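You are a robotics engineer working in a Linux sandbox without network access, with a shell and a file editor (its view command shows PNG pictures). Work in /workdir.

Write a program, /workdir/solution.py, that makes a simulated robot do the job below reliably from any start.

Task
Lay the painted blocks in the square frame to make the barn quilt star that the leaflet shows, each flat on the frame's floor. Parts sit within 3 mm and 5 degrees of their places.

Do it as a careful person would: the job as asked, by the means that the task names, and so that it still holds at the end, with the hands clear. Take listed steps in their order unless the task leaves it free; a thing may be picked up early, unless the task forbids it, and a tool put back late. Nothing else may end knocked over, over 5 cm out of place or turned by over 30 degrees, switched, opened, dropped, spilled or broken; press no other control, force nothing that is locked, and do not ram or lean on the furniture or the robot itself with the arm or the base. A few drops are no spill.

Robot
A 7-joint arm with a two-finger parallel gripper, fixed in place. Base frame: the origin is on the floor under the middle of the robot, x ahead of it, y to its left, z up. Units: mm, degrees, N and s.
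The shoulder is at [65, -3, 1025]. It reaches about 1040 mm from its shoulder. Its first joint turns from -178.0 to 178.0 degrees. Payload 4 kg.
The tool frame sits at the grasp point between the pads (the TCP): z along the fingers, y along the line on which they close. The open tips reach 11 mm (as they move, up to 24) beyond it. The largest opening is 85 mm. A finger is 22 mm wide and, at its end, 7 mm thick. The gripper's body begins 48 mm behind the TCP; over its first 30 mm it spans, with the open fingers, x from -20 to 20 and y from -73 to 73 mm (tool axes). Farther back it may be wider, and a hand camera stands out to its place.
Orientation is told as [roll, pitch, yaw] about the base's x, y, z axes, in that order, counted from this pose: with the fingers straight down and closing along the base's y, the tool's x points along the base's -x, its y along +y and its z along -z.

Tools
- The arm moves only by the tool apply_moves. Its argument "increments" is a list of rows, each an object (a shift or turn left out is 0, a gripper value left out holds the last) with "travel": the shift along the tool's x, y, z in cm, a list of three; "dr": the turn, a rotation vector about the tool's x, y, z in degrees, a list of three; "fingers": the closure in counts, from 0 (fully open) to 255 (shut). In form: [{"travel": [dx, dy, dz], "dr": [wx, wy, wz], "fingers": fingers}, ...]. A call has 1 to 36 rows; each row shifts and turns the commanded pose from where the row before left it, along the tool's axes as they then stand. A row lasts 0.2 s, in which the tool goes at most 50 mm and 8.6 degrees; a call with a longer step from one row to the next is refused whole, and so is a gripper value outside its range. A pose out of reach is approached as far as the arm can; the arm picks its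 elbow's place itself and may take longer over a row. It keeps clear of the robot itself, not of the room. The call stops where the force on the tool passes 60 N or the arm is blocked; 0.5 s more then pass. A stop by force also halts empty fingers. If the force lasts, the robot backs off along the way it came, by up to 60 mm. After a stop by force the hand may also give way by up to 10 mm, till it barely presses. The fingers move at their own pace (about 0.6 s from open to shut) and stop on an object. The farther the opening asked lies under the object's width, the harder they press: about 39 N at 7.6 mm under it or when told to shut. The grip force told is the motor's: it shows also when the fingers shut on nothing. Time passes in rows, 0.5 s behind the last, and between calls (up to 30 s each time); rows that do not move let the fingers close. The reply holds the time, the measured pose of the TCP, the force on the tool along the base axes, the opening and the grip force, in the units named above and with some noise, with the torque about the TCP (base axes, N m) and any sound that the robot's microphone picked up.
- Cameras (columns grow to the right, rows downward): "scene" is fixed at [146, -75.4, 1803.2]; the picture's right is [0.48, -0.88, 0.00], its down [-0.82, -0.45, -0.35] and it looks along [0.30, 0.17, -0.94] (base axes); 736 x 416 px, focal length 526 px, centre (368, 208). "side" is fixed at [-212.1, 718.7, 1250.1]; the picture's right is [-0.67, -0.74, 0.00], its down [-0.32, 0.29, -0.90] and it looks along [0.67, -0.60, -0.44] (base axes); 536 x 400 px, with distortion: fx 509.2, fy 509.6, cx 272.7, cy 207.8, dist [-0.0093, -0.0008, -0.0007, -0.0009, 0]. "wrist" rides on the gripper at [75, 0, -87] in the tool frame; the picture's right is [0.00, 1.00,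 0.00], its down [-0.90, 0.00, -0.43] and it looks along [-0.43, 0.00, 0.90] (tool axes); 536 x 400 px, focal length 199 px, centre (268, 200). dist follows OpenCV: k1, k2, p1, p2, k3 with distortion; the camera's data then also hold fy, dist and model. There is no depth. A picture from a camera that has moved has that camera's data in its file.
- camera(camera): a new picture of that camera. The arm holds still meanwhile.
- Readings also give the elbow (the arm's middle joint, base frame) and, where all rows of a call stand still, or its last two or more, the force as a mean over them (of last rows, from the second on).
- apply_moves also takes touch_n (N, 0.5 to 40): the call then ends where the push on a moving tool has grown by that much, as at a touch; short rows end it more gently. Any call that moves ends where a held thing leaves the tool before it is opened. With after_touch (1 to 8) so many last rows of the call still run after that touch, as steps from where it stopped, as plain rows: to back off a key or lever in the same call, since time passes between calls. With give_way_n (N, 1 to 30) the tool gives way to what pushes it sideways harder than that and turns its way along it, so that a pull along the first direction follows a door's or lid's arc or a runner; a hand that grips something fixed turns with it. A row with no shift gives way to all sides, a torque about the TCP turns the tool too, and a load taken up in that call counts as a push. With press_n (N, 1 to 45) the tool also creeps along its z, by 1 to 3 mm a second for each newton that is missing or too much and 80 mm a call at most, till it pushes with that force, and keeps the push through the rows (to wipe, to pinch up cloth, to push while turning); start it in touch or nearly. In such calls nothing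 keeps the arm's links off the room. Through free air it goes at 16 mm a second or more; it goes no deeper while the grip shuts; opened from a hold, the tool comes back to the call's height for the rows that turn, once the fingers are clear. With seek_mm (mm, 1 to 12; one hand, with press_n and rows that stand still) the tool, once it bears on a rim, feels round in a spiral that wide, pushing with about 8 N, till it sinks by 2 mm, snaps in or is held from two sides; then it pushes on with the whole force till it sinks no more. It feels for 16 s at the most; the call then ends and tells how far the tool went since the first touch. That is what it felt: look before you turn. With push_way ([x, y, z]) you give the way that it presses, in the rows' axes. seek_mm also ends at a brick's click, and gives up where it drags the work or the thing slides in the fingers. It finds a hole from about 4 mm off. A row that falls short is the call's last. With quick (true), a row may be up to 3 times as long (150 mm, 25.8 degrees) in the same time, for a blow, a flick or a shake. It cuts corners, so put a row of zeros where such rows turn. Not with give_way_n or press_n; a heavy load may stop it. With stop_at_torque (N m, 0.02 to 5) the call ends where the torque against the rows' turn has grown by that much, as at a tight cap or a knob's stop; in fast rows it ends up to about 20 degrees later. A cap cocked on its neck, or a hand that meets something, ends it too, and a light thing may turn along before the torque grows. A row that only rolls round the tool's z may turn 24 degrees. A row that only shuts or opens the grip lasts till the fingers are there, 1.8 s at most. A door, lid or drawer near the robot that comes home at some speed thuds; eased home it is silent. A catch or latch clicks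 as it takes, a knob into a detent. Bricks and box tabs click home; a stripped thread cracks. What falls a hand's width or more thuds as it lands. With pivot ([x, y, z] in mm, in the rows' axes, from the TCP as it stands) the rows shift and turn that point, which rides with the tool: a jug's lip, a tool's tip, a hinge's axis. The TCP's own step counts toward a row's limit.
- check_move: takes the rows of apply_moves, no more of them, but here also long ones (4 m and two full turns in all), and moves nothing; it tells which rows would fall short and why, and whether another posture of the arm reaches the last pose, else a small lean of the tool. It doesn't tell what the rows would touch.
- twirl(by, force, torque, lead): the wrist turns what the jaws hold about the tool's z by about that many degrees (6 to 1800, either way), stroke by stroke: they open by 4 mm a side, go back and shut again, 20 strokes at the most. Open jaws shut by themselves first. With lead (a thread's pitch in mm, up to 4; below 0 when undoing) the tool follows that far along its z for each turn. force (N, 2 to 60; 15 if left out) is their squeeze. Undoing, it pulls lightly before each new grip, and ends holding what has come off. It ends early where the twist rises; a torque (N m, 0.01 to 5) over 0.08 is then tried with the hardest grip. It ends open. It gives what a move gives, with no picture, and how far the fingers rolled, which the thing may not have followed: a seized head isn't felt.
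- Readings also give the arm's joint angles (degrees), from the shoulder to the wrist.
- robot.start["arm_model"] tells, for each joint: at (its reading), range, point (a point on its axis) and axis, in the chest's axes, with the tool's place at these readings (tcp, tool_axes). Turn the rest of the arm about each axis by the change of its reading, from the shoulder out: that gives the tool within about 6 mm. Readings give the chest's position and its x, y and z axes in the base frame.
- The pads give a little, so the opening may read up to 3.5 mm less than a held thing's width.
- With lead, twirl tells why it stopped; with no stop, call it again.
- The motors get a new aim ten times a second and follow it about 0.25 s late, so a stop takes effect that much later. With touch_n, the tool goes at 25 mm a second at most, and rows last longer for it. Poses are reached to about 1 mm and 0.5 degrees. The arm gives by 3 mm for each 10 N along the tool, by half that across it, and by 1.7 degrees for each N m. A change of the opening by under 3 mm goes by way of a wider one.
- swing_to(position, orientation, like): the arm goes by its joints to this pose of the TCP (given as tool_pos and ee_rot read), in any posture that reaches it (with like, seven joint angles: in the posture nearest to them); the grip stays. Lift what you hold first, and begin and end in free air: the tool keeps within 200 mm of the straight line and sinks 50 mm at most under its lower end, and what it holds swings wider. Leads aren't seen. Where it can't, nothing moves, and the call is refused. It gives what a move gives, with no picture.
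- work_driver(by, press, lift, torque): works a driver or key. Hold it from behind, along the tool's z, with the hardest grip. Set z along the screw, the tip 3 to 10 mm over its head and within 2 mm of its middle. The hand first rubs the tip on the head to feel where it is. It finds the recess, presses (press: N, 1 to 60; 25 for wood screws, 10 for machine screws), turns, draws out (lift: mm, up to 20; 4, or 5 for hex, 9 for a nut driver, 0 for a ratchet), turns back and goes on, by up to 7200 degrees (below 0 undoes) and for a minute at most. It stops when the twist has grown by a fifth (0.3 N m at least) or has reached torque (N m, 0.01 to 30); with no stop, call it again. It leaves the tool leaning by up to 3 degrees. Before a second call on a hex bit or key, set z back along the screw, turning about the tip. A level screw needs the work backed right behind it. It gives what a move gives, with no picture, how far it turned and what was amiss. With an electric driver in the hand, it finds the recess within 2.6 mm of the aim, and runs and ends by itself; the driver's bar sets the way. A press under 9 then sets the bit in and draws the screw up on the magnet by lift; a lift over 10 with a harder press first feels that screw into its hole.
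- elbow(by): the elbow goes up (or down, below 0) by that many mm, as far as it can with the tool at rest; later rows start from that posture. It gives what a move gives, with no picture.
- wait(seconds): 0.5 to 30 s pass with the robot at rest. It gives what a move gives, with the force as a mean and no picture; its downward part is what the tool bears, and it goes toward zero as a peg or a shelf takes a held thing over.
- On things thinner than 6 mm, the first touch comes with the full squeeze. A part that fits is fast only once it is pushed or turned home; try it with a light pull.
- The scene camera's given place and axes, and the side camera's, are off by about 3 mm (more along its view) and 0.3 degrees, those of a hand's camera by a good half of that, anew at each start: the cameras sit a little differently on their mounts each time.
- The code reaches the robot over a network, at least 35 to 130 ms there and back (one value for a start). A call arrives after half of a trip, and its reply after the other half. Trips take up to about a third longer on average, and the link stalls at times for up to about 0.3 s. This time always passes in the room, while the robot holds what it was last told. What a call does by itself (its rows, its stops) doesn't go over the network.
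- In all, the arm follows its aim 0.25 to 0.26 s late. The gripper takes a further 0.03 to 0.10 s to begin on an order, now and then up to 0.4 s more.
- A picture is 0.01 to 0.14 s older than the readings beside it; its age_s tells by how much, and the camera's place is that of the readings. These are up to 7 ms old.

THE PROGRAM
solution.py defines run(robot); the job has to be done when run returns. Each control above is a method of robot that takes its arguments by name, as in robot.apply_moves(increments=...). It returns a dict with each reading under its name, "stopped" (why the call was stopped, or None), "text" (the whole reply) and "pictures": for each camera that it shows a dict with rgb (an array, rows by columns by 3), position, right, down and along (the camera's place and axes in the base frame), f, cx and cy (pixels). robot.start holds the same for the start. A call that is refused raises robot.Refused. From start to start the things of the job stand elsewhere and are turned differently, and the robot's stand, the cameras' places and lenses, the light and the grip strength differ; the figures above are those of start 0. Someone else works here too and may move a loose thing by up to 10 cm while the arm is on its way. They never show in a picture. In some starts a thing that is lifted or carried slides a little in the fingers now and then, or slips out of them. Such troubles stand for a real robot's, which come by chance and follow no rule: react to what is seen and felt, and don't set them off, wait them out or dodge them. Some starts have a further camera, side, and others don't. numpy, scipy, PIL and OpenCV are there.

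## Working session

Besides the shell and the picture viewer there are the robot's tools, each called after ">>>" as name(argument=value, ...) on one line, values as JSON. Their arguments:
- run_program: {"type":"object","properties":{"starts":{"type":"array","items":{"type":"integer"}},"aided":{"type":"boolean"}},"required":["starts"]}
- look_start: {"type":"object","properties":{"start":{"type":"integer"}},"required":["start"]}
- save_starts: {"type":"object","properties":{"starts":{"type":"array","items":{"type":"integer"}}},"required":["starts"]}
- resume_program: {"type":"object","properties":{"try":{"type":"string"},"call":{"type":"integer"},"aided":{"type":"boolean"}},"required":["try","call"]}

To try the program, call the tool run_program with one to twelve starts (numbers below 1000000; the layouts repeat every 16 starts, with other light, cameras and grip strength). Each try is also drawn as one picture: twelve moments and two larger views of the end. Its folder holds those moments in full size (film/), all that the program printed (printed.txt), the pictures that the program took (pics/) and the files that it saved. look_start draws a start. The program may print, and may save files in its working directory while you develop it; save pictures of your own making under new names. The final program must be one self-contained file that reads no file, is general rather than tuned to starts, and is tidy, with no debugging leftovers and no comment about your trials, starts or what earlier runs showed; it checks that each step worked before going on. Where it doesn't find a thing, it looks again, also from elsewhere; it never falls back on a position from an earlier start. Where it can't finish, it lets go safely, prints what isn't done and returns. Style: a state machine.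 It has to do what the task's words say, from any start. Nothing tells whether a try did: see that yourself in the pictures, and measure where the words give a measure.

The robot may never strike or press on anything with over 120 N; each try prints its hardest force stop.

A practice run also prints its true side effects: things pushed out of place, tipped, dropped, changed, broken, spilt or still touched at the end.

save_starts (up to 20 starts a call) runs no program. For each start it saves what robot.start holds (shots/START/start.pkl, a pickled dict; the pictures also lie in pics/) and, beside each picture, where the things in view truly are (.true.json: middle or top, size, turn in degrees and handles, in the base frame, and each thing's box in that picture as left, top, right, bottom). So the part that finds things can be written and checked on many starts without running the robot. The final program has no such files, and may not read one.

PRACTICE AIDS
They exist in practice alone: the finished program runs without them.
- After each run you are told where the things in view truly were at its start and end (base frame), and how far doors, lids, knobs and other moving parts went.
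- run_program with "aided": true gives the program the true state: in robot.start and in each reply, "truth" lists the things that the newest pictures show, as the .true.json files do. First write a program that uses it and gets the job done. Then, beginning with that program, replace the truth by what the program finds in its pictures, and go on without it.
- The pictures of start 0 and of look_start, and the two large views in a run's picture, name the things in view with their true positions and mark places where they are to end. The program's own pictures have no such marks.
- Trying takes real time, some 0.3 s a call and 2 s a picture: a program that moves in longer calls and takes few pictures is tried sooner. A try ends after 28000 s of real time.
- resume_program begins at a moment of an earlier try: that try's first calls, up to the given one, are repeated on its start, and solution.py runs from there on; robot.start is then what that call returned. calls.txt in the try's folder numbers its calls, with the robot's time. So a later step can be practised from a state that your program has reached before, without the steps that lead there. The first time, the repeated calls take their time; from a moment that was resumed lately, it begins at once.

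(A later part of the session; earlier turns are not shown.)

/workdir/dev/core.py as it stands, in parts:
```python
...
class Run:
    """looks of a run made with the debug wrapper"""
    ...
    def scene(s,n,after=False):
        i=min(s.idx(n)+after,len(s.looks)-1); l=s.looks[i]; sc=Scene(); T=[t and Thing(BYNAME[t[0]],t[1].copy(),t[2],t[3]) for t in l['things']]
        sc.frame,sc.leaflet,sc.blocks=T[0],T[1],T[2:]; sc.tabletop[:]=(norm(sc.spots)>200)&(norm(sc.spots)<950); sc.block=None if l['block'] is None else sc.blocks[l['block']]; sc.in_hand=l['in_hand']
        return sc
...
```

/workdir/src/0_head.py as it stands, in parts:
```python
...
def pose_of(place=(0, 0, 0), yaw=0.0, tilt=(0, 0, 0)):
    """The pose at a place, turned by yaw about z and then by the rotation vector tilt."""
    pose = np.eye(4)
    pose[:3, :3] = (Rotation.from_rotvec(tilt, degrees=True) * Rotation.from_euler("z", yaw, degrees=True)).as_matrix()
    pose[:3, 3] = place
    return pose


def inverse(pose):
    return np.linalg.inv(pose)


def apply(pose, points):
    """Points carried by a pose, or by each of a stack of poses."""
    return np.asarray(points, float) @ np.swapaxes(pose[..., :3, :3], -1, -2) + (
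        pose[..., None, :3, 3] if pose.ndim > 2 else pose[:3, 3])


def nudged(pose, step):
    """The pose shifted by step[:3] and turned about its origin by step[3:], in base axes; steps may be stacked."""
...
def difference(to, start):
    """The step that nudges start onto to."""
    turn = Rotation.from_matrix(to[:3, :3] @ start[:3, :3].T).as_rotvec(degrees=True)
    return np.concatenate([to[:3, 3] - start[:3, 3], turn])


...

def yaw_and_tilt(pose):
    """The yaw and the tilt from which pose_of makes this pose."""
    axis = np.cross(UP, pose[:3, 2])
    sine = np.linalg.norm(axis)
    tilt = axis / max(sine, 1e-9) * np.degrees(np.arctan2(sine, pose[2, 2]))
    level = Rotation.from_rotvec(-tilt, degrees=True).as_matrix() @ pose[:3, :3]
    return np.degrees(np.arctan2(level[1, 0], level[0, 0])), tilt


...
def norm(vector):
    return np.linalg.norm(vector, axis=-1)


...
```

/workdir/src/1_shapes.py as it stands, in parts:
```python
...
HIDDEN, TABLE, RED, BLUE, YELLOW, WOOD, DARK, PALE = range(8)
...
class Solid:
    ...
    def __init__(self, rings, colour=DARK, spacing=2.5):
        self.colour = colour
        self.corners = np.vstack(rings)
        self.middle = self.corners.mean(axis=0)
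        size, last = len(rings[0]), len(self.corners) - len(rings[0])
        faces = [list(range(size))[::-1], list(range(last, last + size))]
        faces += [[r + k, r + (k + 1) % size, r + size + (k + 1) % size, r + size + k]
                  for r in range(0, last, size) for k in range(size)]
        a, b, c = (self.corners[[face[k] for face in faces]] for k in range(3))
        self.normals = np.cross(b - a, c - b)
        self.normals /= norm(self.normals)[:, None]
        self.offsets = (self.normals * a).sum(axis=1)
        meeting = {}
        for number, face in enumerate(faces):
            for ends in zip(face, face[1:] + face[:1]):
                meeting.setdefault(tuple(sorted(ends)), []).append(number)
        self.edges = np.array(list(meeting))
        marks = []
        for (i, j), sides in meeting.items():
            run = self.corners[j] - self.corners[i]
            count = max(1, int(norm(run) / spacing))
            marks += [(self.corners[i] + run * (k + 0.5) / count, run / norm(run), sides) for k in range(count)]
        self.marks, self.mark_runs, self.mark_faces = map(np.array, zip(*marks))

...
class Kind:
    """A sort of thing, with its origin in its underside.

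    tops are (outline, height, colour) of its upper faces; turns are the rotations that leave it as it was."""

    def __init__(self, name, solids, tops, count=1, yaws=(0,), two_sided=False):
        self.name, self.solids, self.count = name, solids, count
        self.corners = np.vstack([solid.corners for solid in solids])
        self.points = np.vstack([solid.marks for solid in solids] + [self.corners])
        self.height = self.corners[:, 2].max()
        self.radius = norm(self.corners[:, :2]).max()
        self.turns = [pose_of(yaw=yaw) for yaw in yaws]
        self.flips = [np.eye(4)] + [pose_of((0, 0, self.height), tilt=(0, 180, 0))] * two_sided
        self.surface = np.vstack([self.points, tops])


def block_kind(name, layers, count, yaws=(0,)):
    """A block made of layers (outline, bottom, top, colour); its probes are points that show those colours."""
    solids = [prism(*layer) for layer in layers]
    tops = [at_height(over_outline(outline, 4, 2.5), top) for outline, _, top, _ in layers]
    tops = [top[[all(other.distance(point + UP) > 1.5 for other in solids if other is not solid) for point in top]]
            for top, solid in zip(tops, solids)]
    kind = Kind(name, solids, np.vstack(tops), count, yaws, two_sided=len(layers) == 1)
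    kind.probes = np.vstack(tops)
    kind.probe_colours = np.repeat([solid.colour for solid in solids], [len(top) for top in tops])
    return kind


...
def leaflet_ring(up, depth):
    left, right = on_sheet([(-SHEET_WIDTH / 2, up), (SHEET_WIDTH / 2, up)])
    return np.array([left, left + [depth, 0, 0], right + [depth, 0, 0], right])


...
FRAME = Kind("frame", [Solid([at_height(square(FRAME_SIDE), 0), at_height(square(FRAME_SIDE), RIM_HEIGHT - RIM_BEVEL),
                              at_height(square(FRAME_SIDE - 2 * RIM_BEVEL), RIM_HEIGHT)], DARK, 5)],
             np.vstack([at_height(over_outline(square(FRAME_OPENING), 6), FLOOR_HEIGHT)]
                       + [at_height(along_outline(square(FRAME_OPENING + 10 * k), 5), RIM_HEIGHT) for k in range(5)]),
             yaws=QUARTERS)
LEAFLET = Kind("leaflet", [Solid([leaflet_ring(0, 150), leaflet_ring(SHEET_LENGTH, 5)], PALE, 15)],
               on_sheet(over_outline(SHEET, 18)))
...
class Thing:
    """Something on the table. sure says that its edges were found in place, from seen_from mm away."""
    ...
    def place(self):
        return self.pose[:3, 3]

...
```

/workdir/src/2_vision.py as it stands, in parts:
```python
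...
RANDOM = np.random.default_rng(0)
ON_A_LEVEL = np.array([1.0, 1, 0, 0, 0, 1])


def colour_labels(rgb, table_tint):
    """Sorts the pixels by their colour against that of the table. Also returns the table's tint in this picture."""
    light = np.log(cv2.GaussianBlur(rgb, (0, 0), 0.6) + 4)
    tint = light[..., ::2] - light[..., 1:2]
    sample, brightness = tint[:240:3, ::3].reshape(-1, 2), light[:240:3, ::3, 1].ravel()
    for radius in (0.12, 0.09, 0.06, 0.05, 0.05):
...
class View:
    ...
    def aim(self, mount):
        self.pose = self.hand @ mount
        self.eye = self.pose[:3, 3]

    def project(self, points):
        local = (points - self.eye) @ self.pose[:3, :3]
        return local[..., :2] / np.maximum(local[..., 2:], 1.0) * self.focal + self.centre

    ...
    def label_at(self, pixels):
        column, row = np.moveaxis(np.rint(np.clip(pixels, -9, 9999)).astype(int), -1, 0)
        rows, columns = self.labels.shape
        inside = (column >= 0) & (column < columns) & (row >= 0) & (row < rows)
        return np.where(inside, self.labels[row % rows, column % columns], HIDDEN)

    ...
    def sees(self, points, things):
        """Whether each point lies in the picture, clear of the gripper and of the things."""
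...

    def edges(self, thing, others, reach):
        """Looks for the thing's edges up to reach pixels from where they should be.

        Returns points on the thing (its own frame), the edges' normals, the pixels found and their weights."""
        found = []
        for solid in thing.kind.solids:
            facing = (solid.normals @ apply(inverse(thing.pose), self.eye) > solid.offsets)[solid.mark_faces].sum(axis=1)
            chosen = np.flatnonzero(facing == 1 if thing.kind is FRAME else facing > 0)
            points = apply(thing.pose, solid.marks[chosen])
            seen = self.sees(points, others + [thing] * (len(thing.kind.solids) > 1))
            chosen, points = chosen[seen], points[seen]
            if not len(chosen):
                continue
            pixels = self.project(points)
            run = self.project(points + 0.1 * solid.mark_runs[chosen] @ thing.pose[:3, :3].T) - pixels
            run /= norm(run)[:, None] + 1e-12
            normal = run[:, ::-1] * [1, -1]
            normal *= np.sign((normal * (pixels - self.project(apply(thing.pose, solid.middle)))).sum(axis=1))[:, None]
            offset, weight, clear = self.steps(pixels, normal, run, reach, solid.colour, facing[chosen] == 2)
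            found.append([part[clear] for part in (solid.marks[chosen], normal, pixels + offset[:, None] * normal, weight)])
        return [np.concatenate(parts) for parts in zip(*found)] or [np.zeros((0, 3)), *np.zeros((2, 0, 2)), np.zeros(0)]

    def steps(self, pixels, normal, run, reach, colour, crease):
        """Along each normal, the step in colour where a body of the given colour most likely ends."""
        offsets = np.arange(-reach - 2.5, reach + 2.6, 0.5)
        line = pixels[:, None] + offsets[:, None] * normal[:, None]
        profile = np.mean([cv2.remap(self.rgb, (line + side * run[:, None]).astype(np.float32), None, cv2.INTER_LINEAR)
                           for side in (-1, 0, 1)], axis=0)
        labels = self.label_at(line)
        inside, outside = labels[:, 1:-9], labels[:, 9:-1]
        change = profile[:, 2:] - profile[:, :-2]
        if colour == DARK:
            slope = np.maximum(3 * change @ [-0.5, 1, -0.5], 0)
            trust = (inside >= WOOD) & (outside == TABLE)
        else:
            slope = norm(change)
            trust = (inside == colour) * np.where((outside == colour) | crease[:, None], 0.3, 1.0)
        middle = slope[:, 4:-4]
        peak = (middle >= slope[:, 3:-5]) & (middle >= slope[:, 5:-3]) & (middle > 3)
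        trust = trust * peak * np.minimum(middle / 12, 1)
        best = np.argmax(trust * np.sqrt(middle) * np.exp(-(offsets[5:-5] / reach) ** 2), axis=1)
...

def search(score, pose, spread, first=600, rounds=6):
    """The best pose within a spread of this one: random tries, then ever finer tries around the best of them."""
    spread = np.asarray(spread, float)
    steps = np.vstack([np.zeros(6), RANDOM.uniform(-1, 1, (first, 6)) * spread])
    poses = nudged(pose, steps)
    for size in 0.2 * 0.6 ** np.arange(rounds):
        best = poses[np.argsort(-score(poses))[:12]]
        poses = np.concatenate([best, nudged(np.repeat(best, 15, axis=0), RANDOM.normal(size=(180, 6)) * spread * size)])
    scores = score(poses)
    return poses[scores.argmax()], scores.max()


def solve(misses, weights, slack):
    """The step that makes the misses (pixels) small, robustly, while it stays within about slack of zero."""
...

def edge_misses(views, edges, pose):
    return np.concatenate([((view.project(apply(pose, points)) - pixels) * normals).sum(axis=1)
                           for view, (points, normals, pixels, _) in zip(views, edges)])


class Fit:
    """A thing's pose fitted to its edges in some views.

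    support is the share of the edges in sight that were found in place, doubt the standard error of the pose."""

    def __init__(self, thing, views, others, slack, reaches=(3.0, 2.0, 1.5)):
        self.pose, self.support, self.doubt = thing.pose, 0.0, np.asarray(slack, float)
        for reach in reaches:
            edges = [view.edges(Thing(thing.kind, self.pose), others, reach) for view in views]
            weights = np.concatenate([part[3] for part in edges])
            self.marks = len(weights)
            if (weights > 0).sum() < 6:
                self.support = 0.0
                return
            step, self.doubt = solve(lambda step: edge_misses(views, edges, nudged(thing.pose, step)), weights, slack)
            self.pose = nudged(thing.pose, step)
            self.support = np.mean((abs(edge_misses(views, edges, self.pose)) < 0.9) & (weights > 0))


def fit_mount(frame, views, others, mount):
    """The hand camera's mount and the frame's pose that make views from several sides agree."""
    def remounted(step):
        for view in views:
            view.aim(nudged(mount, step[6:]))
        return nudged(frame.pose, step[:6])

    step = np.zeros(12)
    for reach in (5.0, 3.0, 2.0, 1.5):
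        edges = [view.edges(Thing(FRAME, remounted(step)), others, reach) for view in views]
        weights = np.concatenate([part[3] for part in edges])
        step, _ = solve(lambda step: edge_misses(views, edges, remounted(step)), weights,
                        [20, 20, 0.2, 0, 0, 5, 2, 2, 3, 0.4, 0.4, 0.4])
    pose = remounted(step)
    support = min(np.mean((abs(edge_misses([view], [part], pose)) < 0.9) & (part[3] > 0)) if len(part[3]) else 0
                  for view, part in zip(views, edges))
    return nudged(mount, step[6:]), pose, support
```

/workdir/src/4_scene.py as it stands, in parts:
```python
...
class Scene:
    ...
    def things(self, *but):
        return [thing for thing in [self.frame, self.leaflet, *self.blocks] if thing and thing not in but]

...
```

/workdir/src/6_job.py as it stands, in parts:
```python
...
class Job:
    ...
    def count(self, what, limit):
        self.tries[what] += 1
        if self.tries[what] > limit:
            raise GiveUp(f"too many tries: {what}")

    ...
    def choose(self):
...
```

```bash
cd /workdir; cp -r src dev/src_v1; python - <<'EOF'
import re
def sub(path,old,new):
    s=open(path).read(); assert s.count(old)==1,(path,old[:50],s.count(old)); open(path,'w').write(s.replace(old,new))
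sub('src/0_head.py','''def yaw_and_tilt(pose):''','''def backed(pose, distance):
    return pose @ pose_of((0, 0, -distance))


def yaw_and_tilt(pose):''')
sub('src/1_shapes.py','''        self.offsets = (self.normals * a).sum(axis=1)
''','''        self.offsets = (self.normals * a).sum(axis=1)
        self.face_middles = np.array([self.corners[face].mean(axis=0) for face in faces])
''')
sub('src/1_shapes.py','leaflet_ring(0, 150)','leaflet_ring(0, 205)')
sub('src/1_shapes.py','''    tops are (outline, height, colour) of its upper faces; turns are the rotations that leave it as it was."""''',
'''    tops are points on its upper faces; turns and flips are the rotations that leave it as it was."""''')
sub('src/1_shapes.py','''    kind.probes = np.vstack(tops)
''','''    kind.outline, kind.probes = layers[0][0], np.vstack(tops)
''')
s=open('src/2_vision.py').read()
a=s.index('    def edges(self'); b=s.index('def search(')
s=s[:a]+'''    def edges(self, thing, others, reach):
        """Looks for the thing's edges up to reach pixels from where they should be.

        The sides of a pale block take on the table's colour, so only its upper faces are used."""
        found = [Edges(np.zeros((0, 3)), *np.zeros((2, 0, 2)), *np.zeros((2, 0)))]
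        for solid in thing.kind.solids:
            facing = (solid.normals @ apply(inverse(thing.pose), self.eye) > solid.offsets)[solid.mark_faces]
            upward = np.where(facing, (solid.normals @ thing.pose[2, :3])[solid.mark_faces], -2)
            crease, lit = facing.all(axis=1), upward.max(axis=1) > 0.4
            inner = solid.face_middles[np.choose(upward.argmax(axis=1), solid.mark_faces.T)]
            inner[~crease] = solid.middle
            chosen = facing.any(axis=1) & {DARK: ~crease, PALE: lit}.get(solid.colour, True)
            chosen[chosen] = self.sees(apply(thing.pose, solid.marks[chosen]), others + [thing] * (len(thing.kind.solids) > 1))
            if not chosen.any():
                continue
            points = apply(thing.pose, solid.marks[chosen])
            pixels = self.project(points)
            run = self.project(points + 0.1 * solid.mark_runs[chosen] @ thing.pose[:3, :3].T) - pixels
            run /= norm(run)[:, None] + 1e-12
            normal = run[:, ::-1] * [1, -1]
            normal *= np.sign((normal * (pixels - self.project(apply(thing.pose, inner[chosen])))).sum(axis=1))[:, None]
            faint = crease[chosen] & (solid.colour != PALE)
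            offset, weight, clear = self.steps(pixels, normal, run, reach, solid.colour, faint)
            due = np.where(faint & (weight == 0), 0.2, 1.0)
            found.append([part[clear] for part in (solid.marks[chosen], normal, pixels + offset[:, None] * normal, weight, due)])
        return Edges(*map(np.concatenate, zip(*found)))

    def steps(self, pixels, normal, run, reach, colour, faint):
        """Along each normal, the step in colour where a body of the given colour most likely ends.

        Returns its offset, the trust in it and whether the line is clear of the gripper."""
        offsets = np.arange(-reach - 2.5, reach + 2.6, 0.5)
        line = pixels[:, None] + offsets[:, None] * normal[:, None]
        profile = np.mean([cv2.remap(self.rgb, (line + side * run[:, None]).astype(np.float32), None, cv2.INTER_LINEAR)
                           for side in (-1, 0, 1)], axis=0)
        labels = self.label_at(line)
        inside, outside = labels[:, 1:-9], labels[:, 9:-1]
        change = profile[:, 2:] - profile[:, :-2]
        if colour == DARK:
            slope = np.maximum(3 * change @ [-0.5, 1, -0.5], 0)
            trust = (inside >= WOOD) & (outside == TABLE)
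        else:
            slope = norm(change)
            trust = (inside == colour) * np.where((outside == colour) | faint[:, None], 0.3, 1.0)
        middle = slope[:, 4:-4]
        peak = (middle >= slope[:, 3:-5]) & (middle >= slope[:, 5:-3]) & (middle > 3)
        trust = trust * peak * np.minimum(middle / 12, 1)
        best = np.argmax(trust * np.sqrt(middle) * np.exp(-(offsets[5:-5] / reach) ** 2), axis=1)
        rows, window = np.arange(len(best)), best[:, None] + np.arange(1, 8)
        linear = (slope * (profile[:, 1:-1].mean(axis=2) + 4) ** (GAMMA - 1))[rows[:, None], window]
        mass = np.maximum(linear - 0.4 * linear[:, 3:4], 0) + 1e-9
        offset = (mass * offsets[1:-1][window]).sum(axis=1) / mass.sum(axis=1)
        return offset, trust[rows, best], (labels[:, 2:-2] != HIDDEN).all(axis=1)


'''+s[b:]
a=s.index('def edge_misses(')
s=s[:a]+'''def edge_misses(views, edges, pose):
    return np.concatenate([((view.project(apply(pose, part.points)) - part.pixels) * part.normals).sum(axis=1)
                           for view, part in zip(views, edges)])


def edge_support(edges, misses):
    """The share of the edges in sight that were found in place."""
    weights, dues = (np.concatenate([getattr(part, name) for part in edges]) for name in ("weights", "dues"))
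    return ((abs(misses) < 0.9) & (weights > 0)).sum() / max(dues.sum(), 8)


class Fit:
    """A thing's pose fitted to its edges in some views, with its support and its standard error (doubt)."""

    def __init__(self, thing, views, others, slack, reaches=(3.0, 2.0, 1.5)):
        def misses(step):
            return edge_misses(views, edges, nudged(thing.pose, step[:6])) + step[6]

        self.pose, self.support, self.doubt = thing.pose, 0.0, np.asarray(slack, float)
        for reach in reaches:
            edges = [view.edges(Thing(thing.kind, self.pose), others, reach) for view in views]
            weights = np.concatenate([part.weights for part in edges])
            if (weights > 0).sum() < 6:
                self.support = 0.0
                return
            step, self.doubt = solve(misses, weights, [*slack, SWELL])
            self.pose, self.support = nudged(thing.pose, step[:6]), edge_support(edges, misses(step))


def best_fit(fits, margin=0.0):
    """The fit with the most support, where each has to beat the one before it by a margin."""
    return max(enumerate(fits), key=lambda item: item[1].support - margin * item[0])[1]


def fit_mount(frame, views, others, mount):
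    """The hand camera's mount and the frame's pose that make views from several sides agree, and the least support."""
    def remounted(step):
        for view in views:
            view.aim(nudged(mount, step[6:12]))
        return nudged(frame.pose, step[:6])

    step = np.zeros(13)
    for reach in (5.0, 3.0, 2.0, 1.5):
        edges = [view.edges(Thing(FRAME, remounted(step)), others, reach) for view in views]
        weights = np.concatenate([part.weights for part in edges])
        step, _ = solve(lambda step: edge_misses(views, edges, remounted(step)) + step[12], weights,
                        [20, 20, 0.2, 0, 0, 5, 2, 2, 3, 0.4, 0.4, 0.4, SWELL])
    pose = remounted(step)
    support = min(edge_support([part], edge_misses([view], [part], pose) + step[12]) for view, part in zip(views, edges))
    return nudged(mount, step[6:12]), pose, support
'''
s=s.replace('''ON_A_LEVEL = np.array([1.0, 1, 0, 0, 0, 1])
''','''ON_A_LEVEL = np.array([1.0, 1, 0, 0, 0, 1])
GAMMA = 1.8
SWELL = 0.3  # pixels by which blur may make a thing look larger or smaller

# Points on a thing (in its own frame), the edges' normals there, the pixels found, the trust in them,
# and how much each point counts toward the support.
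Edges = collections.namedtuple("Edges", "points normals pixels weights dues")
''')
open('src/2_vision.py','w').write(s)
EOF
cd dev; cat > x1.py <<'EOF'
from core import *
# in-hand tracking replay with the mount refined over many views
def refined(R):
    V=[R.view(n) for n in R.ns if 12<n<=26]; s=R.scene(22); m,p,sup=fit_mount(s.frame,V,[s.leaflet],R.looks[-1]['mount']); return m
if __name__=='__main__':
  for run in sys.argv[1:]:
    R=Run(run); m=refined(R); ref=None; E=[]; out=[]; S=[]
    for i,l in enumerate(R.looks[:-1]):
        if l['in_hand'] is None or l['block'] is None: ref=None; continue
        v=R.view(l['n']); v.aim(m); s=R.scene(l['n']); b=s.block; first=ref is None
        if first: ref=l['in_hand']
        b.pose=v.hand@ref; o=s.things(b)
        f=Fit(b,[v],o,1.5*ON_A_LEVEL); g=Fit(b,[v],o,[3,3,3,5,5,5],(5,3,2,1.5)); d=difference(f.pose,b.pose); d[:3]=v.hand[:3,:3].T@d[:3]
        S.append((f.support,g.support-f.support))
        if not first:
            E.append(d[[0,1,5]])
            if norm(d[:2])>1.1 or abs(d[5])>1.5 or g.support-f.support>.15 or f.support<.6: out.append('%d %s %.2f %.2f %s'%(l['n'],b.kind.name[:3],f.support,g.support,d[[0,1,5]].round(1)))
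        ref=inverse(v.hand)@best_fit([f,g],.25).pose
    print(run,m[:3,3],'sd',np.std(E,0),'support',np.percentile(np.array(S)[:,0],[5,50])); print('   ','; '.join(out))
EOF
python x1.py 012_start{0,3,5,7,8,1}
```

```text
012_start0 [ 76.     0.67 -88.95] sd [0.23 0.3  0.78] support [0.66 0.87]
    60 blu 0.67 0.85 [-0.   0.1  0. ]; 405 cre 0.62 0.97 [1.  0.7 0.3]; 578 red 0.61 0.93 [-0.4  1.6 -5. ]
012_start3 [ 74.8    0.54 -87.84] sd [0.12 0.14 0.16] support [0.72 0.92]
    433 red 0.73 0.96 [-0.   0.1 -0.1]; 435 red 0.68 0.91 [-0.1 -0.1  0.3]; 443 red 0.68 0.90 [-0.   0.   0.1]; 454 red 0.68 0.86 [ 0.  -0.1 -0. ]; 456 red 0.71 0.89 [ 0.   0.1 -0.1]; 469 red 0.74 0.92 [-0.  -0.1  0. ]
012_start5 [ 73.59  -0.46 -83.56] sd [0.09 0.09 0.15] support [0.73 0.89]
    440 red 0.66 0.96 [-0.3 -0.1 -0.3]; 474 cen 0.57 0.79 [ 0.2 -0.   0. ]; 476 cen 0.62 0.81 [-0.   0.1 -0.1]
012_start7 [ 75.42   0.34 -84.78] sd [0.13 0.23 0.14] support [0.78 0.87]
    
012_start8 [ 76.5   -0.35 -88.3 ] sd [0.11 0.28 0.27] support [0.77 0.92]
    326 red 0.76 0.95 [ 0.2 -0.1 -0.1]; 337 red 0.65 0.91 [ 0.3 -1.3 -0.4]; 640 red 0.69 0.90 [ 0. -0.  0.]
012_start1 [ 75.42   0.65 -85.76] sd [0.11 0.12 0.13] support [0.78 0.88]
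    304 red 0.78 0.95 [ 0.1 -0.   0.1]; 595 red 0.78 0.97 [-0.   0.1  0.1]
```

```bash
cd /workdir; wc -l src/*.py dev/*.py; cat build.sh; cat src/0_head.py src/1_shapes.py
```

```text
    88 src/0_head.py
   185 src/1_shapes.py
   236 src/2_vision.py
   121 src/3_arm.py
   276 src/4_scene.py
   122 src/5_plan.py
   478 src/6_job.py
    19 dev/c1.py
    59 dev/core.py
    63 dev/debug.py
    49 dev/exp1.py
    51 dev/lib.py
     9 dev/q1.py
    11 dev/s1.py
    10 dev/showlog.py
    28 dev/t1.py
     7 dev/t2.py
    24 dev/t3.py
    17 dev/t4.py
    11 dev/t5.py
     9 dev/t6.py
     8 dev/u1.py
    13 dev/u2.py
    25 dev/u3.py
    12 dev/u4.py
    18 dev/u5.py
     6 dev/u6.py
    16 dev/u7.py
    27 dev/v0.py
     3 dev/w1.py
    22 dev/w2.py
    20 dev/w3.py
     7 dev/w4.py
    21 dev/w5.py
    13 dev/w6.py
     9 dev/w7.py
    14 dev/w8.py
    20 dev/w9.py
    19 dev/x1.py
     8 dev/z1.py
     5 dev/z2.py
  2159 total
#!/bin/bash
cd /workdir; cat src/[0-9]*.py > solution.py; [ "$1" = final ] || cat dev/debug.py >> solution.py; python -c "import ast;ast.parse(open('solution.py').read())"; wc -l solution.py
"""Lays the painted blocks in the square frame to make the barn quilt star.

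A state machine (class Job) follows the leaflet's order: blue corners, cream sides, centre, red points.
Everything is located with the hand camera by fitting prisms of known size to its pictures.
Units are mm, degrees and N; a pose is a 4 x 4 matrix in the base frame.
"""
import collections
import functools

import cv2
import numpy as np
from scipy.spatial import ConvexHull
from scipy.spatial.transform import Rotation

UP = np.array([0.0, 0.0, 1.0])


# ---------------------------------------------------------------- poses

def wrap(angle, period=360.0):
    return (angle + period / 2) % period - period / 2


def pose_of(place=(0, 0, 0), yaw=0.0, tilt=(0, 0, 0)):
    """The pose at a place, turned by yaw about z and then by the rotation vector tilt."""
    pose = np.eye(4)
    pose[:3, :3] = (Rotation.from_rotvec(tilt, degrees=True) * Rotation.from_euler("z", yaw, degrees=True)).as_matrix()
    pose[:3, 3] = place
    return pose


def inverse(pose):
    return np.linalg.inv(pose)


def apply(pose, points):
    """Points carried by a pose, or by each of a stack of poses."""
    return np.asarray(points, float) @ np.swapaxes(pose[..., :3, :3], -1, -2) + (
        pose[..., None, :3, 3] if pose.ndim > 2 else pose[:3, 3])


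def nudged(pose, step):
    """The pose shifted by step[:3] and turned about its origin by step[3:], in base axes; steps may be stacked."""
    step = np.asarray(step, float)
    out = np.broadcast_to(pose, step.shape[:-1] + (4, 4)).copy()
    out[..., :3, :3] = Rotation.from_rotvec(step[..., 3:], degrees=True).as_matrix() @ pose[..., :3, :3]
    out[..., :3, 3] += step[..., :3]
    return out


def difference(to, start):
    """The step that nudges start onto to."""
    turn = Rotation.from_matrix(to[:3, :3] @ start[:3, :3].T).as_rotvec(degrees=True)
    return np.concatenate([to[:3, 3] - start[:3, 3], turn])


def raised(pose, height):
    return nudged(pose, [0, 0, height, 0, 0, 0])


def backed(pose, distance):
    return pose @ pose_of((0, 0, -distance))


def yaw_and_tilt(pose):
    """The yaw and the tilt from which pose_of makes this pose."""
    axis = np.cross(UP, pose[:3, 2])
    sine = np.linalg.norm(axis)
    tilt = axis / max(sine, 1e-9) * np.degrees(np.arctan2(sine, pose[2, 2]))
    level = Rotation.from_rotvec(-tilt, degrees=True).as_matrix() @ pose[:3, :3]
    return np.degrees(np.arctan2(level[1, 0], level[0, 0])), tilt


def yaw_of(pose):
    return yaw_and_tilt(pose)[0]


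def tilt_of(pose):
    return np.degrees(np.arccos(np.clip(pose[2, 2], -1, 1)))


def norm(vector):
    return np.linalg.norm(vector, axis=-1)


def heading(angle):
    return np.array([np.cos(np.radians(angle)), np.sin(np.radians(angle)), 0.0])


# ---------------------------------------------------------------- shapes

HIDDEN, TABLE, RED, BLUE, YELLOW, WOOD, DARK, PALE = range(8)


def square(side, yaw=0.0):
    return np.array([heading(yaw + 45 + 90 * k)[:2] for k in range(4)]) * side / np.sqrt(2)


def triangle(height):
    """A right-angled triangle: its long side runs along x, its apex points to +y."""
    return np.array([[height, -height / 2], [0, height / 2], [-height, -height / 2]])


def along_outline(outline, spacing):
    """Points spread along a closed polygon."""
    return np.vstack([np.linspace(a, b, int(np.ceil(norm(b - a) / spacing)), endpoint=False)
                      for a, b in zip(outline, np.roll(outline, -1, axis=0))])


def over_outline(outline, spacing, inset=0.0):
    """Points on a grid within a convex polygon, at least inset from its border."""
    low, high = outline.min(axis=0), outline.max(axis=0)
    axes = [np.linspace(a, b, int((b - a) / spacing) + 2) for a, b in zip(low + inset, high - inset)]
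    grid = np.stack(np.meshgrid(*axes), axis=-1).reshape(-1, 2)
    contour = outline.astype(np.float32)
    return grid[[cv2.pointPolygonTest(contour, tuple(point), True) > inset - 0.01 for point in grid]]


def at_height(points, z):
    return np.column_stack([points, np.full(len(points), float(z))])


class Solid:
    """A convex body made of rings of corners, listed counterclockwise and from the bottom up."""

    def __init__(self, rings, colour=DARK, spacing=2.5):
        self.colour = colour
        self.corners = np.vstack(rings)
        self.middle = self.corners.mean(axis=0)
        size, last = len(rings[0]), len(self.corners) - len(rings[0])
        faces = [list(range(size))[::-1], list(range(last, last + size))]
        faces += [[r + k, r + (k + 1) % size, r + size + (k + 1) % size, r + size + k]
                  for r in range(0, last, size) for k in range(size)]
        a, b, c = (self.corners[[face[k] for face in faces]] for k in range(3))
        self.normals = np.cross(b - a, c - b)
        self.normals /= norm(self.normals)[:, None]
        self.offsets = (self.normals * a).sum(axis=1)
        self.face_middles = np.array([self.corners[face].mean(axis=0) for face in faces])
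        meeting = {}
        for number, face in enumerate(faces):
            for ends in zip(face, face[1:] + face[:1]):
                meeting.setdefault(tuple(sorted(ends)), []).append(number)
        self.edges = np.array(list(meeting))
        marks = []
        for (i, j), sides in meeting.items():
            run = self.corners[j] - self.corners[i]
            count = max(1, int(norm(run) / spacing))
            marks += [(self.corners[i] + run * (k + 0.5) / count, run / norm(run), sides) for k in range(count)]
        self.marks, self.mark_runs, self.mark_faces = map(np.array, zip(*marks))

    def distance(self, points):
        """How far points lie outside the farthest face; below 0 is inside."""
        return (points @ self.normals.T - self.offsets).max(axis=-1)

    def hides(self, eye, points):
        """Whether the body stands between the eye and each point."""
        room = self.offsets + 0.3 - self.normals @ eye
        rate = (points - eye) @ self.normals.T
        crossing = room / np.where(abs(rate) < 1e-9, 1e-9, rate)
        enters = np.where(rate < -1e-9, crossing, 0).max(axis=1)
        leaves = np.where(rate < -1e-9, 1, crossing).min(axis=1)
        return enters < np.minimum(leaves, 1 - 1.5 / norm(points - eye))


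def prism(outline, bottom, top, colour=DARK, spacing=2.5):
    return Solid([at_height(outline, bottom), at_height(outline, top)], colour, spacing)


class Kind:
    """A sort of thing, with its origin in its underside.

    tops are points on its upper faces; turns and flips are the rotations that leave it as it was."""

    def __init__(self, name, solids, tops, count=1, yaws=(0,), two_sided=False):
        self.name, self.solids, self.count = name, solids, count
        self.corners = np.vstack([solid.corners for solid in solids])
        self.points = np.vstack([solid.marks for solid in solids] + [self.corners])
        self.height = self.corners[:, 2].max()
        self.radius = norm(self.corners[:, :2]).max()
        self.turns = [pose_of(yaw=yaw) for yaw in yaws]
        self.flips = [np.eye(4)] + [pose_of((0, 0, self.height), tilt=(0, 180, 0))] * two_sided
        self.surface = np.vstack([self.points, tops])


def block_kind(name, layers, count, yaws=(0,)):
    """A block made of layers (outline, bottom, top, colour); its probes are points that show those colours."""
    solids = [prism(*layer) for layer in layers]
    tops = [at_height(over_outline(outline, 4, 2.5), top) for outline, _, top, _ in layers]
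    tops = [top[[all(other.distance(point + UP) > 1.5 for other in solids if other is not solid) for point in top]]
            for top, solid in zip(tops, solids)]
    kind = Kind(name, solids, np.vstack(tops), count, yaws, two_sided=len(layers) == 1)
    kind.outline, kind.probes = layers[0][0], np.vstack(tops)
    kind.probe_colours = np.repeat([solid.colour for solid in solids], [len(top) for top in tops])
    return kind


def on_sheet(points):
    """Points (across, up) of the leaflet's sheet, whose foot runs along y and which leans back toward +x."""
    across, up = np.asarray(points, float).T
    return np.column_stack([up * np.sin(np.radians(SHEET_LEAN)), across, up * np.cos(np.radians(SHEET_LEAN))])


def leaflet_ring(up, depth):
    left, right = on_sheet([(-SHEET_WIDTH / 2, up), (SHEET_WIDTH / 2, up)])
    return np.array([left, left + [depth, 0, 0], right + [depth, 0, 0], right])


UNIT, GAP = 45.0, 1.2
FRAME_OPENING = 4 * UNIT + GAP
FRAME_SIDE, FLOOR_HEIGHT, RIM_HEIGHT, RIM_BEVEL = FRAME_OPENING + 40, 27.0, 34.0, 1.2
SHEET_WIDTH, SHEET_LENGTH, SHEET_LEAN = 420.0, 297.0, 30.0
SHEET = np.array([[-1, 0], [1, 0], [1, 1], [-1, 1]]) * [SHEET_WIDTH / 2, SHEET_LENGTH]
QUARTERS = (0, 90, 180, 270)

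FRAME = Kind("frame", [Solid([at_height(square(FRAME_SIDE), 0), at_height(square(FRAME_SIDE), RIM_HEIGHT - RIM_BEVEL),
                              at_height(square(FRAME_SIDE - 2 * RIM_BEVEL), RIM_HEIGHT)], DARK, 5)],
             np.vstack([at_height(over_outline(square(FRAME_OPENING), 6), FLOOR_HEIGHT)]
                       + [at_height(along_outline(square(FRAME_OPENING + 10 * k), 5), RIM_HEIGHT) for k in range(5)]),
             yaws=QUARTERS)
LEAFLET = Kind("leaflet", [Solid([leaflet_ring(0, 205), leaflet_ring(SHEET_LENGTH, 5)], PALE, 15)],
               on_sheet(over_outline(SHEET, 18)))
CORNER = block_kind("blue square", [(square(43.7), 0, 18, BLUE)], 4, QUARTERS)
SIDE = block_kind("cream triangle", [(triangle(43.3), 0, 18, PALE)], 4)
CENTRE = block_kind("centre block", [(square(88.6), 0, 18, RED), (square(44, 45), 18, 36, YELLOW)], 1, QUARTERS)
POINT = block_kind("red triangle", [(triangle(30.1), 0, 30, RED)], 8)
BLOCKS = (CORNER, SIDE, CENTRE, POINT)


class Thing:
    """Something on the table. sure says that its edges were found in place, from seen_from mm away."""

    def __init__(self, kind, pose, sure=True, seen_from=np.inf):
        self.kind, self.pose, self.sure, self.seen_from = kind, pose, sure, seen_from

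    @property
    def place(self):
        return self.pose[:3, 3]

    @property
    def middle(self):
        return apply(self.pose, [0, 0, self.kind.height / 2])

    def distance(self, points):
        local = apply(inverse(self.pose), points)
        return np.min([solid.distance(local) for solid in self.kind.solids], axis=0)


FINGERS_DOWN = np.diag([-1.0, 1.0, -1.0, 1.0])
OPENINGS = [0, 18.4, 25.2, 32.1, 38, 45.4, 52, 65.5, 85]
COUNTS = [255, 200, 180, 160, 140, 120, 100, 60, 0]
TIP_REACH = [23.8, 24.4, 23.9, 23.3, 22.7, 21.7, 20.7, 17.2, 10.7]


def tip_reach(opening):
    """How far the fingertips stand beyond the TCP."""
    return float(np.interp(opening, OPENINGS, TIP_REACH))


def slab(half_width, near, far, z):
    """A rectangle across the tool's z."""
    return np.array([[x, y, z] for x, y in ((-half_width, near), (half_width, near), (half_width, far), (-half_width, far))])


def gripper_parts(opening):
    """The gripper in the tool frame, as pairs of rectangles that span convex parts."""
    pad, tip = opening / 2, tip_reach(opening)
    finger = [(slab(11, pad, pad + 7, tip), slab(11, pad, pad + 7, tip - 38)),
              (slab(7.5, pad + 5, pad + 14, tip - 6), slab(7.5, pad + 5, pad + 14, tip - 42)),
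              (slab(19, pad, pad + 20, tip - 42), slab(20, 8, 30, -70)),
              (slab(14, pad + 10, pad + 20, tip - 44), slab(16, 45, 55 + pad / 2.2, -62))]
    return finger + [tuple(ring * [1, -1, 1] for ring in part) for part in finger] + [
        (slab(20, -40, 40, -54), slab(38, -45, 45, -80))]
```

```bash
cd /workdir; cat src/2_vision.py
```

```text
# ---------------------------------------------------------------- pictures

RANDOM = np.random.default_rng(0)
ON_A_LEVEL = np.array([1.0, 1, 0, 0, 0, 1])
GAMMA = 1.8
SWELL = 0.3  # pixels by which blur may make a thing look larger or smaller

# Points on a thing (in its own frame), the edges' normals there, the pixels found, the trust in them,
# and how much each point counts toward the support.
Edges = collections.namedtuple("Edges", "points normals pixels weights dues")


def colour_labels(rgb, table_tint):
    """Sorts the pixels by their colour against that of the table. Also returns the table's tint in this picture."""
    light = np.log(cv2.GaussianBlur(rgb, (0, 0), 0.6) + 4)
    tint = light[..., ::2] - light[..., 1:2]
    sample, brightness = tint[:240:3, ::3].reshape(-1, 2), light[:240:3, ::3, 1].ravel()
    for radius in (0.12, 0.09, 0.06, 0.05, 0.05):
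        table = norm(sample - table_tint) < radius
        if table.mean() > 0.03:
            table_tint = sample[table].mean(axis=0)
    tint -= table_tint
    purple, warm = tint[..., 0] + tint[..., 1], tint[..., 0] - tint[..., 1]
    dim = light[..., 1] < np.median(brightness[table] if table.mean() > 0.03 else brightness) - 0.5
    labels = np.select([(purple > 0.55) & (warm > 0.4), warm < -0.38, (purple < -0.15) & (warm > 0.7), warm > 0.3,
                        purple + 0.4 * np.maximum(warm, -0.1) < 0.115, dim], [RED, BLUE, YELLOW, WOOD, TABLE, DARK], PALE)
    return labels.astype(np.uint8), table_tint


class View:
    """A picture of the hand camera, with its pixels sorted by colour and the gripper masked."""

    def __init__(self, picture, hand, opening, mount, table_tint):
        self.rgb = picture["rgb"].astype(np.float32)
        self.focal, self.centre = picture["f"], np.array([picture["cx"], picture["cy"]]) - 0.5
        self.hand = hand
        self.aim(mount)
        self.labels, self.table_tint = colour_labels(self.rgb, table_tint)
        for part in gripper_parts(opening):
            self.labels[self.outline(apply(hand, np.vstack(part)), 2.5)] = HIDDEN

    def aim(self, mount):
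        self.pose = self.hand @ mount
        self.eye = self.pose[:3, 3]

    def project(self, points):
        local = (points - self.eye) @ self.pose[:3, :3]
        return local[..., :2] / np.maximum(local[..., 2:], 1.0) * self.focal + self.centre

    def on_level(self, pixels, z):
        """Where the pixels' rays meet the height z."""
        flat = (np.asarray(pixels, float) - self.centre) / self.focal
        rays = flat @ self.pose[:3, :2].T + self.pose[:3, 2]
        return self.eye + rays * (z - self.eye[2]) / np.minimum(rays[..., 2:], -1e-3)

    def label_at(self, pixels):
        column, row = np.moveaxis(np.rint(np.clip(pixels, -9, 9999)).astype(int), -1, 0)
        rows, columns = self.labels.shape
        inside = (column >= 0) & (column < columns) & (row >= 0) & (row < rows)
        return np.where(inside, self.labels[row % rows, column % columns], HIDDEN)

    def outline(self, points, margin=0.0):
        """The mask of the points' convex hull, grown by a margin in pixels."""
        mask = np.zeros(self.labels.shape, np.uint8)
        points = points[(points - self.eye) @ self.pose[:3, 2] > 8]
        if len(points) > 2:
            hull = cv2.convexHull(np.rint(self.project(points) * 8).astype(np.int32))
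            cv2.fillConvexPoly(mask, hull, 1, shift=3)
            if margin:
                cv2.polylines(mask, [hull], True, 1, int(round(2 * margin)), shift=3)
        return mask > 0

    def covered_by(self, things, margin=0.0):
        mask = np.zeros(self.labels.shape, bool)
        for thing in things:
            mask |= self.outline(apply(thing.pose, thing.kind.points), margin)
        return mask

    def sees(self, points, things):
        """Whether each point lies in the picture, clear of the gripper and of the things."""
        seen = self.label_at(self.project(points)) != HIDDEN
        for thing in things:
            back = inverse(thing.pose)
            for solid in thing.kind.solids:
                if seen.any():
                    seen[seen] = ~solid.hides(apply(back, self.eye), apply(back, points[seen]))
        return seen

    def enclosed(self, sums, solid, poses):
        """The sum of pixel weights within the solid's outline at each pose; sums are running sums along the rows."""
        pixels = self.project(apply(poses, solid.corners)).astype(np.float32)
        top, bottom = max(0, int(pixels[..., 1].min())), min(len(sums), int(pixels[..., 1].max()) + 2)
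        stride = max(1, int(np.ptp(pixels[0, :, 1])) // 24)
        rows = np.arange(top, bottom, stride)
        start, run = pixels[:, solid.edges[:, 0], :, None], np.diff(pixels[:, solid.edges], axis=2)[:, :, 0, :, None]
        share = (rows.astype(np.float32) - start[:, :, 1]) / (run[:, :, 1] + 1e-4)
        column = np.where((share >= 0) & (share <= 1), start[:, :, 0] + share * run[:, :, 0] + 0.5, np.nan)
        total = 0.0
        for sign, end in ((-1, np.fmin.reduce(column, axis=1)), (1, np.fmax.reduce(column, axis=1))):
            end = np.clip(np.nan_to_num(end), 0, sums.shape[1] - 1.01)
            whole = end.astype(int)
            total = total + sign * (sums[rows, whole] + (end - whole) * (sums[rows, whole + 1] - sums[rows, whole]))
        return total.sum(axis=1) * stride

    def edges(self, thing, others, reach):
        """Looks for the thing's edges up to reach pixels from where they should be.

        The sides of a pale block take on the table's colour, so only its upper faces are used."""
        found = [Edges(np.zeros((0, 3)), *np.zeros((2, 0, 2)), *np.zeros((2, 0)))]
        for solid in thing.kind.solids:
            facing = (solid.normals @ apply(inverse(thing.pose), self.eye) > solid.offsets)[solid.mark_faces]
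            upward = np.where(facing, (solid.normals @ thing.pose[2, :3])[solid.mark_faces], -2)
            crease, lit = facing.all(axis=1), upward.max(axis=1) > 0.4
            inner = solid.face_middles[np.choose(upward.argmax(axis=1), solid.mark_faces.T)]
            inner[~crease] = solid.middle
            chosen = facing.any(axis=1) & {DARK: ~crease, PALE: lit}.get(solid.colour, True)
            chosen[chosen] = self.sees(apply(thing.pose, solid.marks[chosen]), others + [thing] * (len(thing.kind.solids) > 1))
            if not chosen.any():
                continue
            points = apply(thing.pose, solid.marks[chosen])
            pixels = self.project(points)
            run = self.project(points + 0.1 * solid.mark_runs[chosen] @ thing.pose[:3, :3].T) - pixels
            run /= norm(run)[:, None] + 1e-12
            normal = run[:, ::-1] * [1, -1]
            normal *= np.sign((normal * (pixels - self.project(apply(thing.pose, inner[chosen])))).sum(axis=1))[:, None]
            faint = crease[chosen] & (solid.colour != PALE)
            offset, weight, clear = self.steps(pixels, normal, run, reach, solid.colour, faint)
            due = np.where(faint & (weight == 0), 0.2, 1.0)
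            found.append([part[clear] for part in (solid.marks[chosen], normal, pixels + offset[:, None] * normal, weight, due)])
        return Edges(*map(np.concatenate, zip(*found)))

    def steps(self, pixels, normal, run, reach, colour, faint):
        """Along each normal, the step in colour where a body of the given colour most likely ends.

        Returns its offset, the trust in it and whether the line is clear of the gripper."""
        offsets = np.arange(-reach - 2.5, reach + 2.6, 0.5)
        line = pixels[:, None] + offsets[:, None] * normal[:, None]
        profile = np.mean([cv2.remap(self.rgb, (line + side * run[:, None]).astype(np.float32), None, cv2.INTER_LINEAR)
                           for side in (-1, 0, 1)], axis=0)
        labels = self.label_at(line)
        inside, outside = labels[:, 1:-9], labels[:, 9:-1]
        change = profile[:, 2:] - profile[:, :-2]
        if colour == DARK:
            slope = np.maximum(3 * change @ [-0.5, 1, -0.5], 0)
            trust = (inside >= WOOD) & (outside == TABLE)
        else:
            slope = norm(change)
            trust = (inside == colour) * np.where((outside == colour) | faint[:, None], 0.3, 1.0)
        middle = slope[:, 4:-4]
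        peak = (middle >= slope[:, 3:-5]) & (middle >= slope[:, 5:-3]) & (middle > 3)
        trust = trust * peak * np.minimum(middle / 12, 1)
        best = np.argmax(trust * np.sqrt(middle) * np.exp(-(offsets[5:-5] / reach) ** 2), axis=1)
        rows, window = np.arange(len(best)), best[:, None] + np.arange(1, 8)
        linear = (slope * (profile[:, 1:-1].mean(axis=2) + 4) ** (GAMMA - 1))[rows[:, None], window]
        mass = np.maximum(linear - 0.4 * linear[:, 3:4], 0) + 1e-9
        offset = (mass * offsets[1:-1][window]).sum(axis=1) / mass.sum(axis=1)
        return offset, trust[rows, best], (labels[:, 2:-2] != HIDDEN).all(axis=1)


def search(score, pose, spread, first=600, rounds=6):
    """The best pose within a spread of this one: random tries, then ever finer tries around the best of them."""
    spread = np.asarray(spread, float)
    steps = np.vstack([np.zeros(6), RANDOM.uniform(-1, 1, (first, 6)) * spread])
    poses = nudged(pose, steps)
    for size in 0.2 * 0.6 ** np.arange(rounds):
        best = poses[np.argsort(-score(poses))[:12]]
        poses = np.concatenate([best, nudged(np.repeat(best, 15, axis=0), RANDOM.normal(size=(180, 6)) * spread * size)])
    scores = score(poses)
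    return poses[scores.argmax()], scores.max()


def solve(misses, weights, slack):
    """The step that makes the misses (pixels) small, robustly, while it stays within about slack of zero."""
    free = np.flatnonzero(slack)
    scaled = np.zeros(len(free))
    basis = np.diag(np.asarray(slack, float))[free]
    start = misses(scaled @ basis)
    slopes = np.column_stack([(misses(0.01 * row) - start) / 0.01 for row in basis])
    for width in (2.0, 1.0, 0.7, 0.5, 0.5):
        weighted = slopes.T * 2 * weights / (1 + ((start + slopes @ scaled) / width) ** 2)
        information = weighted @ slopes + np.eye(len(free))
        scaled = -np.linalg.solve(information, weighted @ start)
    return scaled @ basis, np.sqrt(np.diag(np.linalg.inv(information))) @ basis


def edge_misses(views, edges, pose):
    return np.concatenate([((view.project(apply(pose, part.points)) - part.pixels) * part.normals).sum(axis=1)
                           for view, part in zip(views, edges)])


def edge_support(edges, misses):
    """The share of the edges in sight that were found in place."""
    weights, dues = (np.concatenate([getattr(part, name) for part in edges]) for name in ("weights", "dues"))
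    return ((abs(misses) < 0.9) & (weights > 0)).sum() / max(dues.sum(), 8)


class Fit:
    """A thing's pose fitted to its edges in some views, with its support and its standard error (doubt)."""

    def __init__(self, thing, views, others, slack, reaches=(3.0, 2.0, 1.5)):
        def misses(step):
            return edge_misses(views, edges, nudged(thing.pose, step[:6])) + step[6]

        self.pose, self.support, self.doubt = thing.pose, 0.0, np.asarray(slack, float)
        for reach in reaches:
            edges = [view.edges(Thing(thing.kind, self.pose), others, reach) for view in views]
            weights = np.concatenate([part.weights for part in edges])
            if (weights > 0).sum() < 6:
                self.support = 0.0
                return
            step, self.doubt = solve(misses, weights, [*slack, SWELL])
            self.pose, self.support = nudged(thing.pose, step[:6]), edge_support(edges, misses(step))


def best_fit(fits, margin=0.0):
    """The fit with the most support, where each has to beat the one before it by a margin."""
    return max(enumerate(fits), key=lambda item: item[1].support - margin * item[0])[1]


def fit_mount(frame, views, others, mount):
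    """The hand camera's mount and the frame's pose that make views from several sides agree, and the least support."""
    def remounted(step):
        for view in views:
            view.aim(nudged(mount, step[6:12]))
        return nudged(frame.pose, step[:6])

    step = np.zeros(13)
    for reach in (5.0, 3.0, 2.0, 1.5):
        edges = [view.edges(Thing(FRAME, remounted(step)), others, reach) for view in views]
        weights = np.concatenate([part.weights for part in edges])
        step, _ = solve(lambda step: edge_misses(views, edges, remounted(step)) + step[12], weights,
                        [20, 20, 0.2, 0, 0, 5, 2, 2, 3, 0.4, 0.4, 0.4, SWELL])
    pose = remounted(step)
    support = min(edge_support([part], edge_misses([view], [part], pose) + step[12]) for view, part in zip(views, edges))
    return nudged(mount, step[6:12]), pose, support
```

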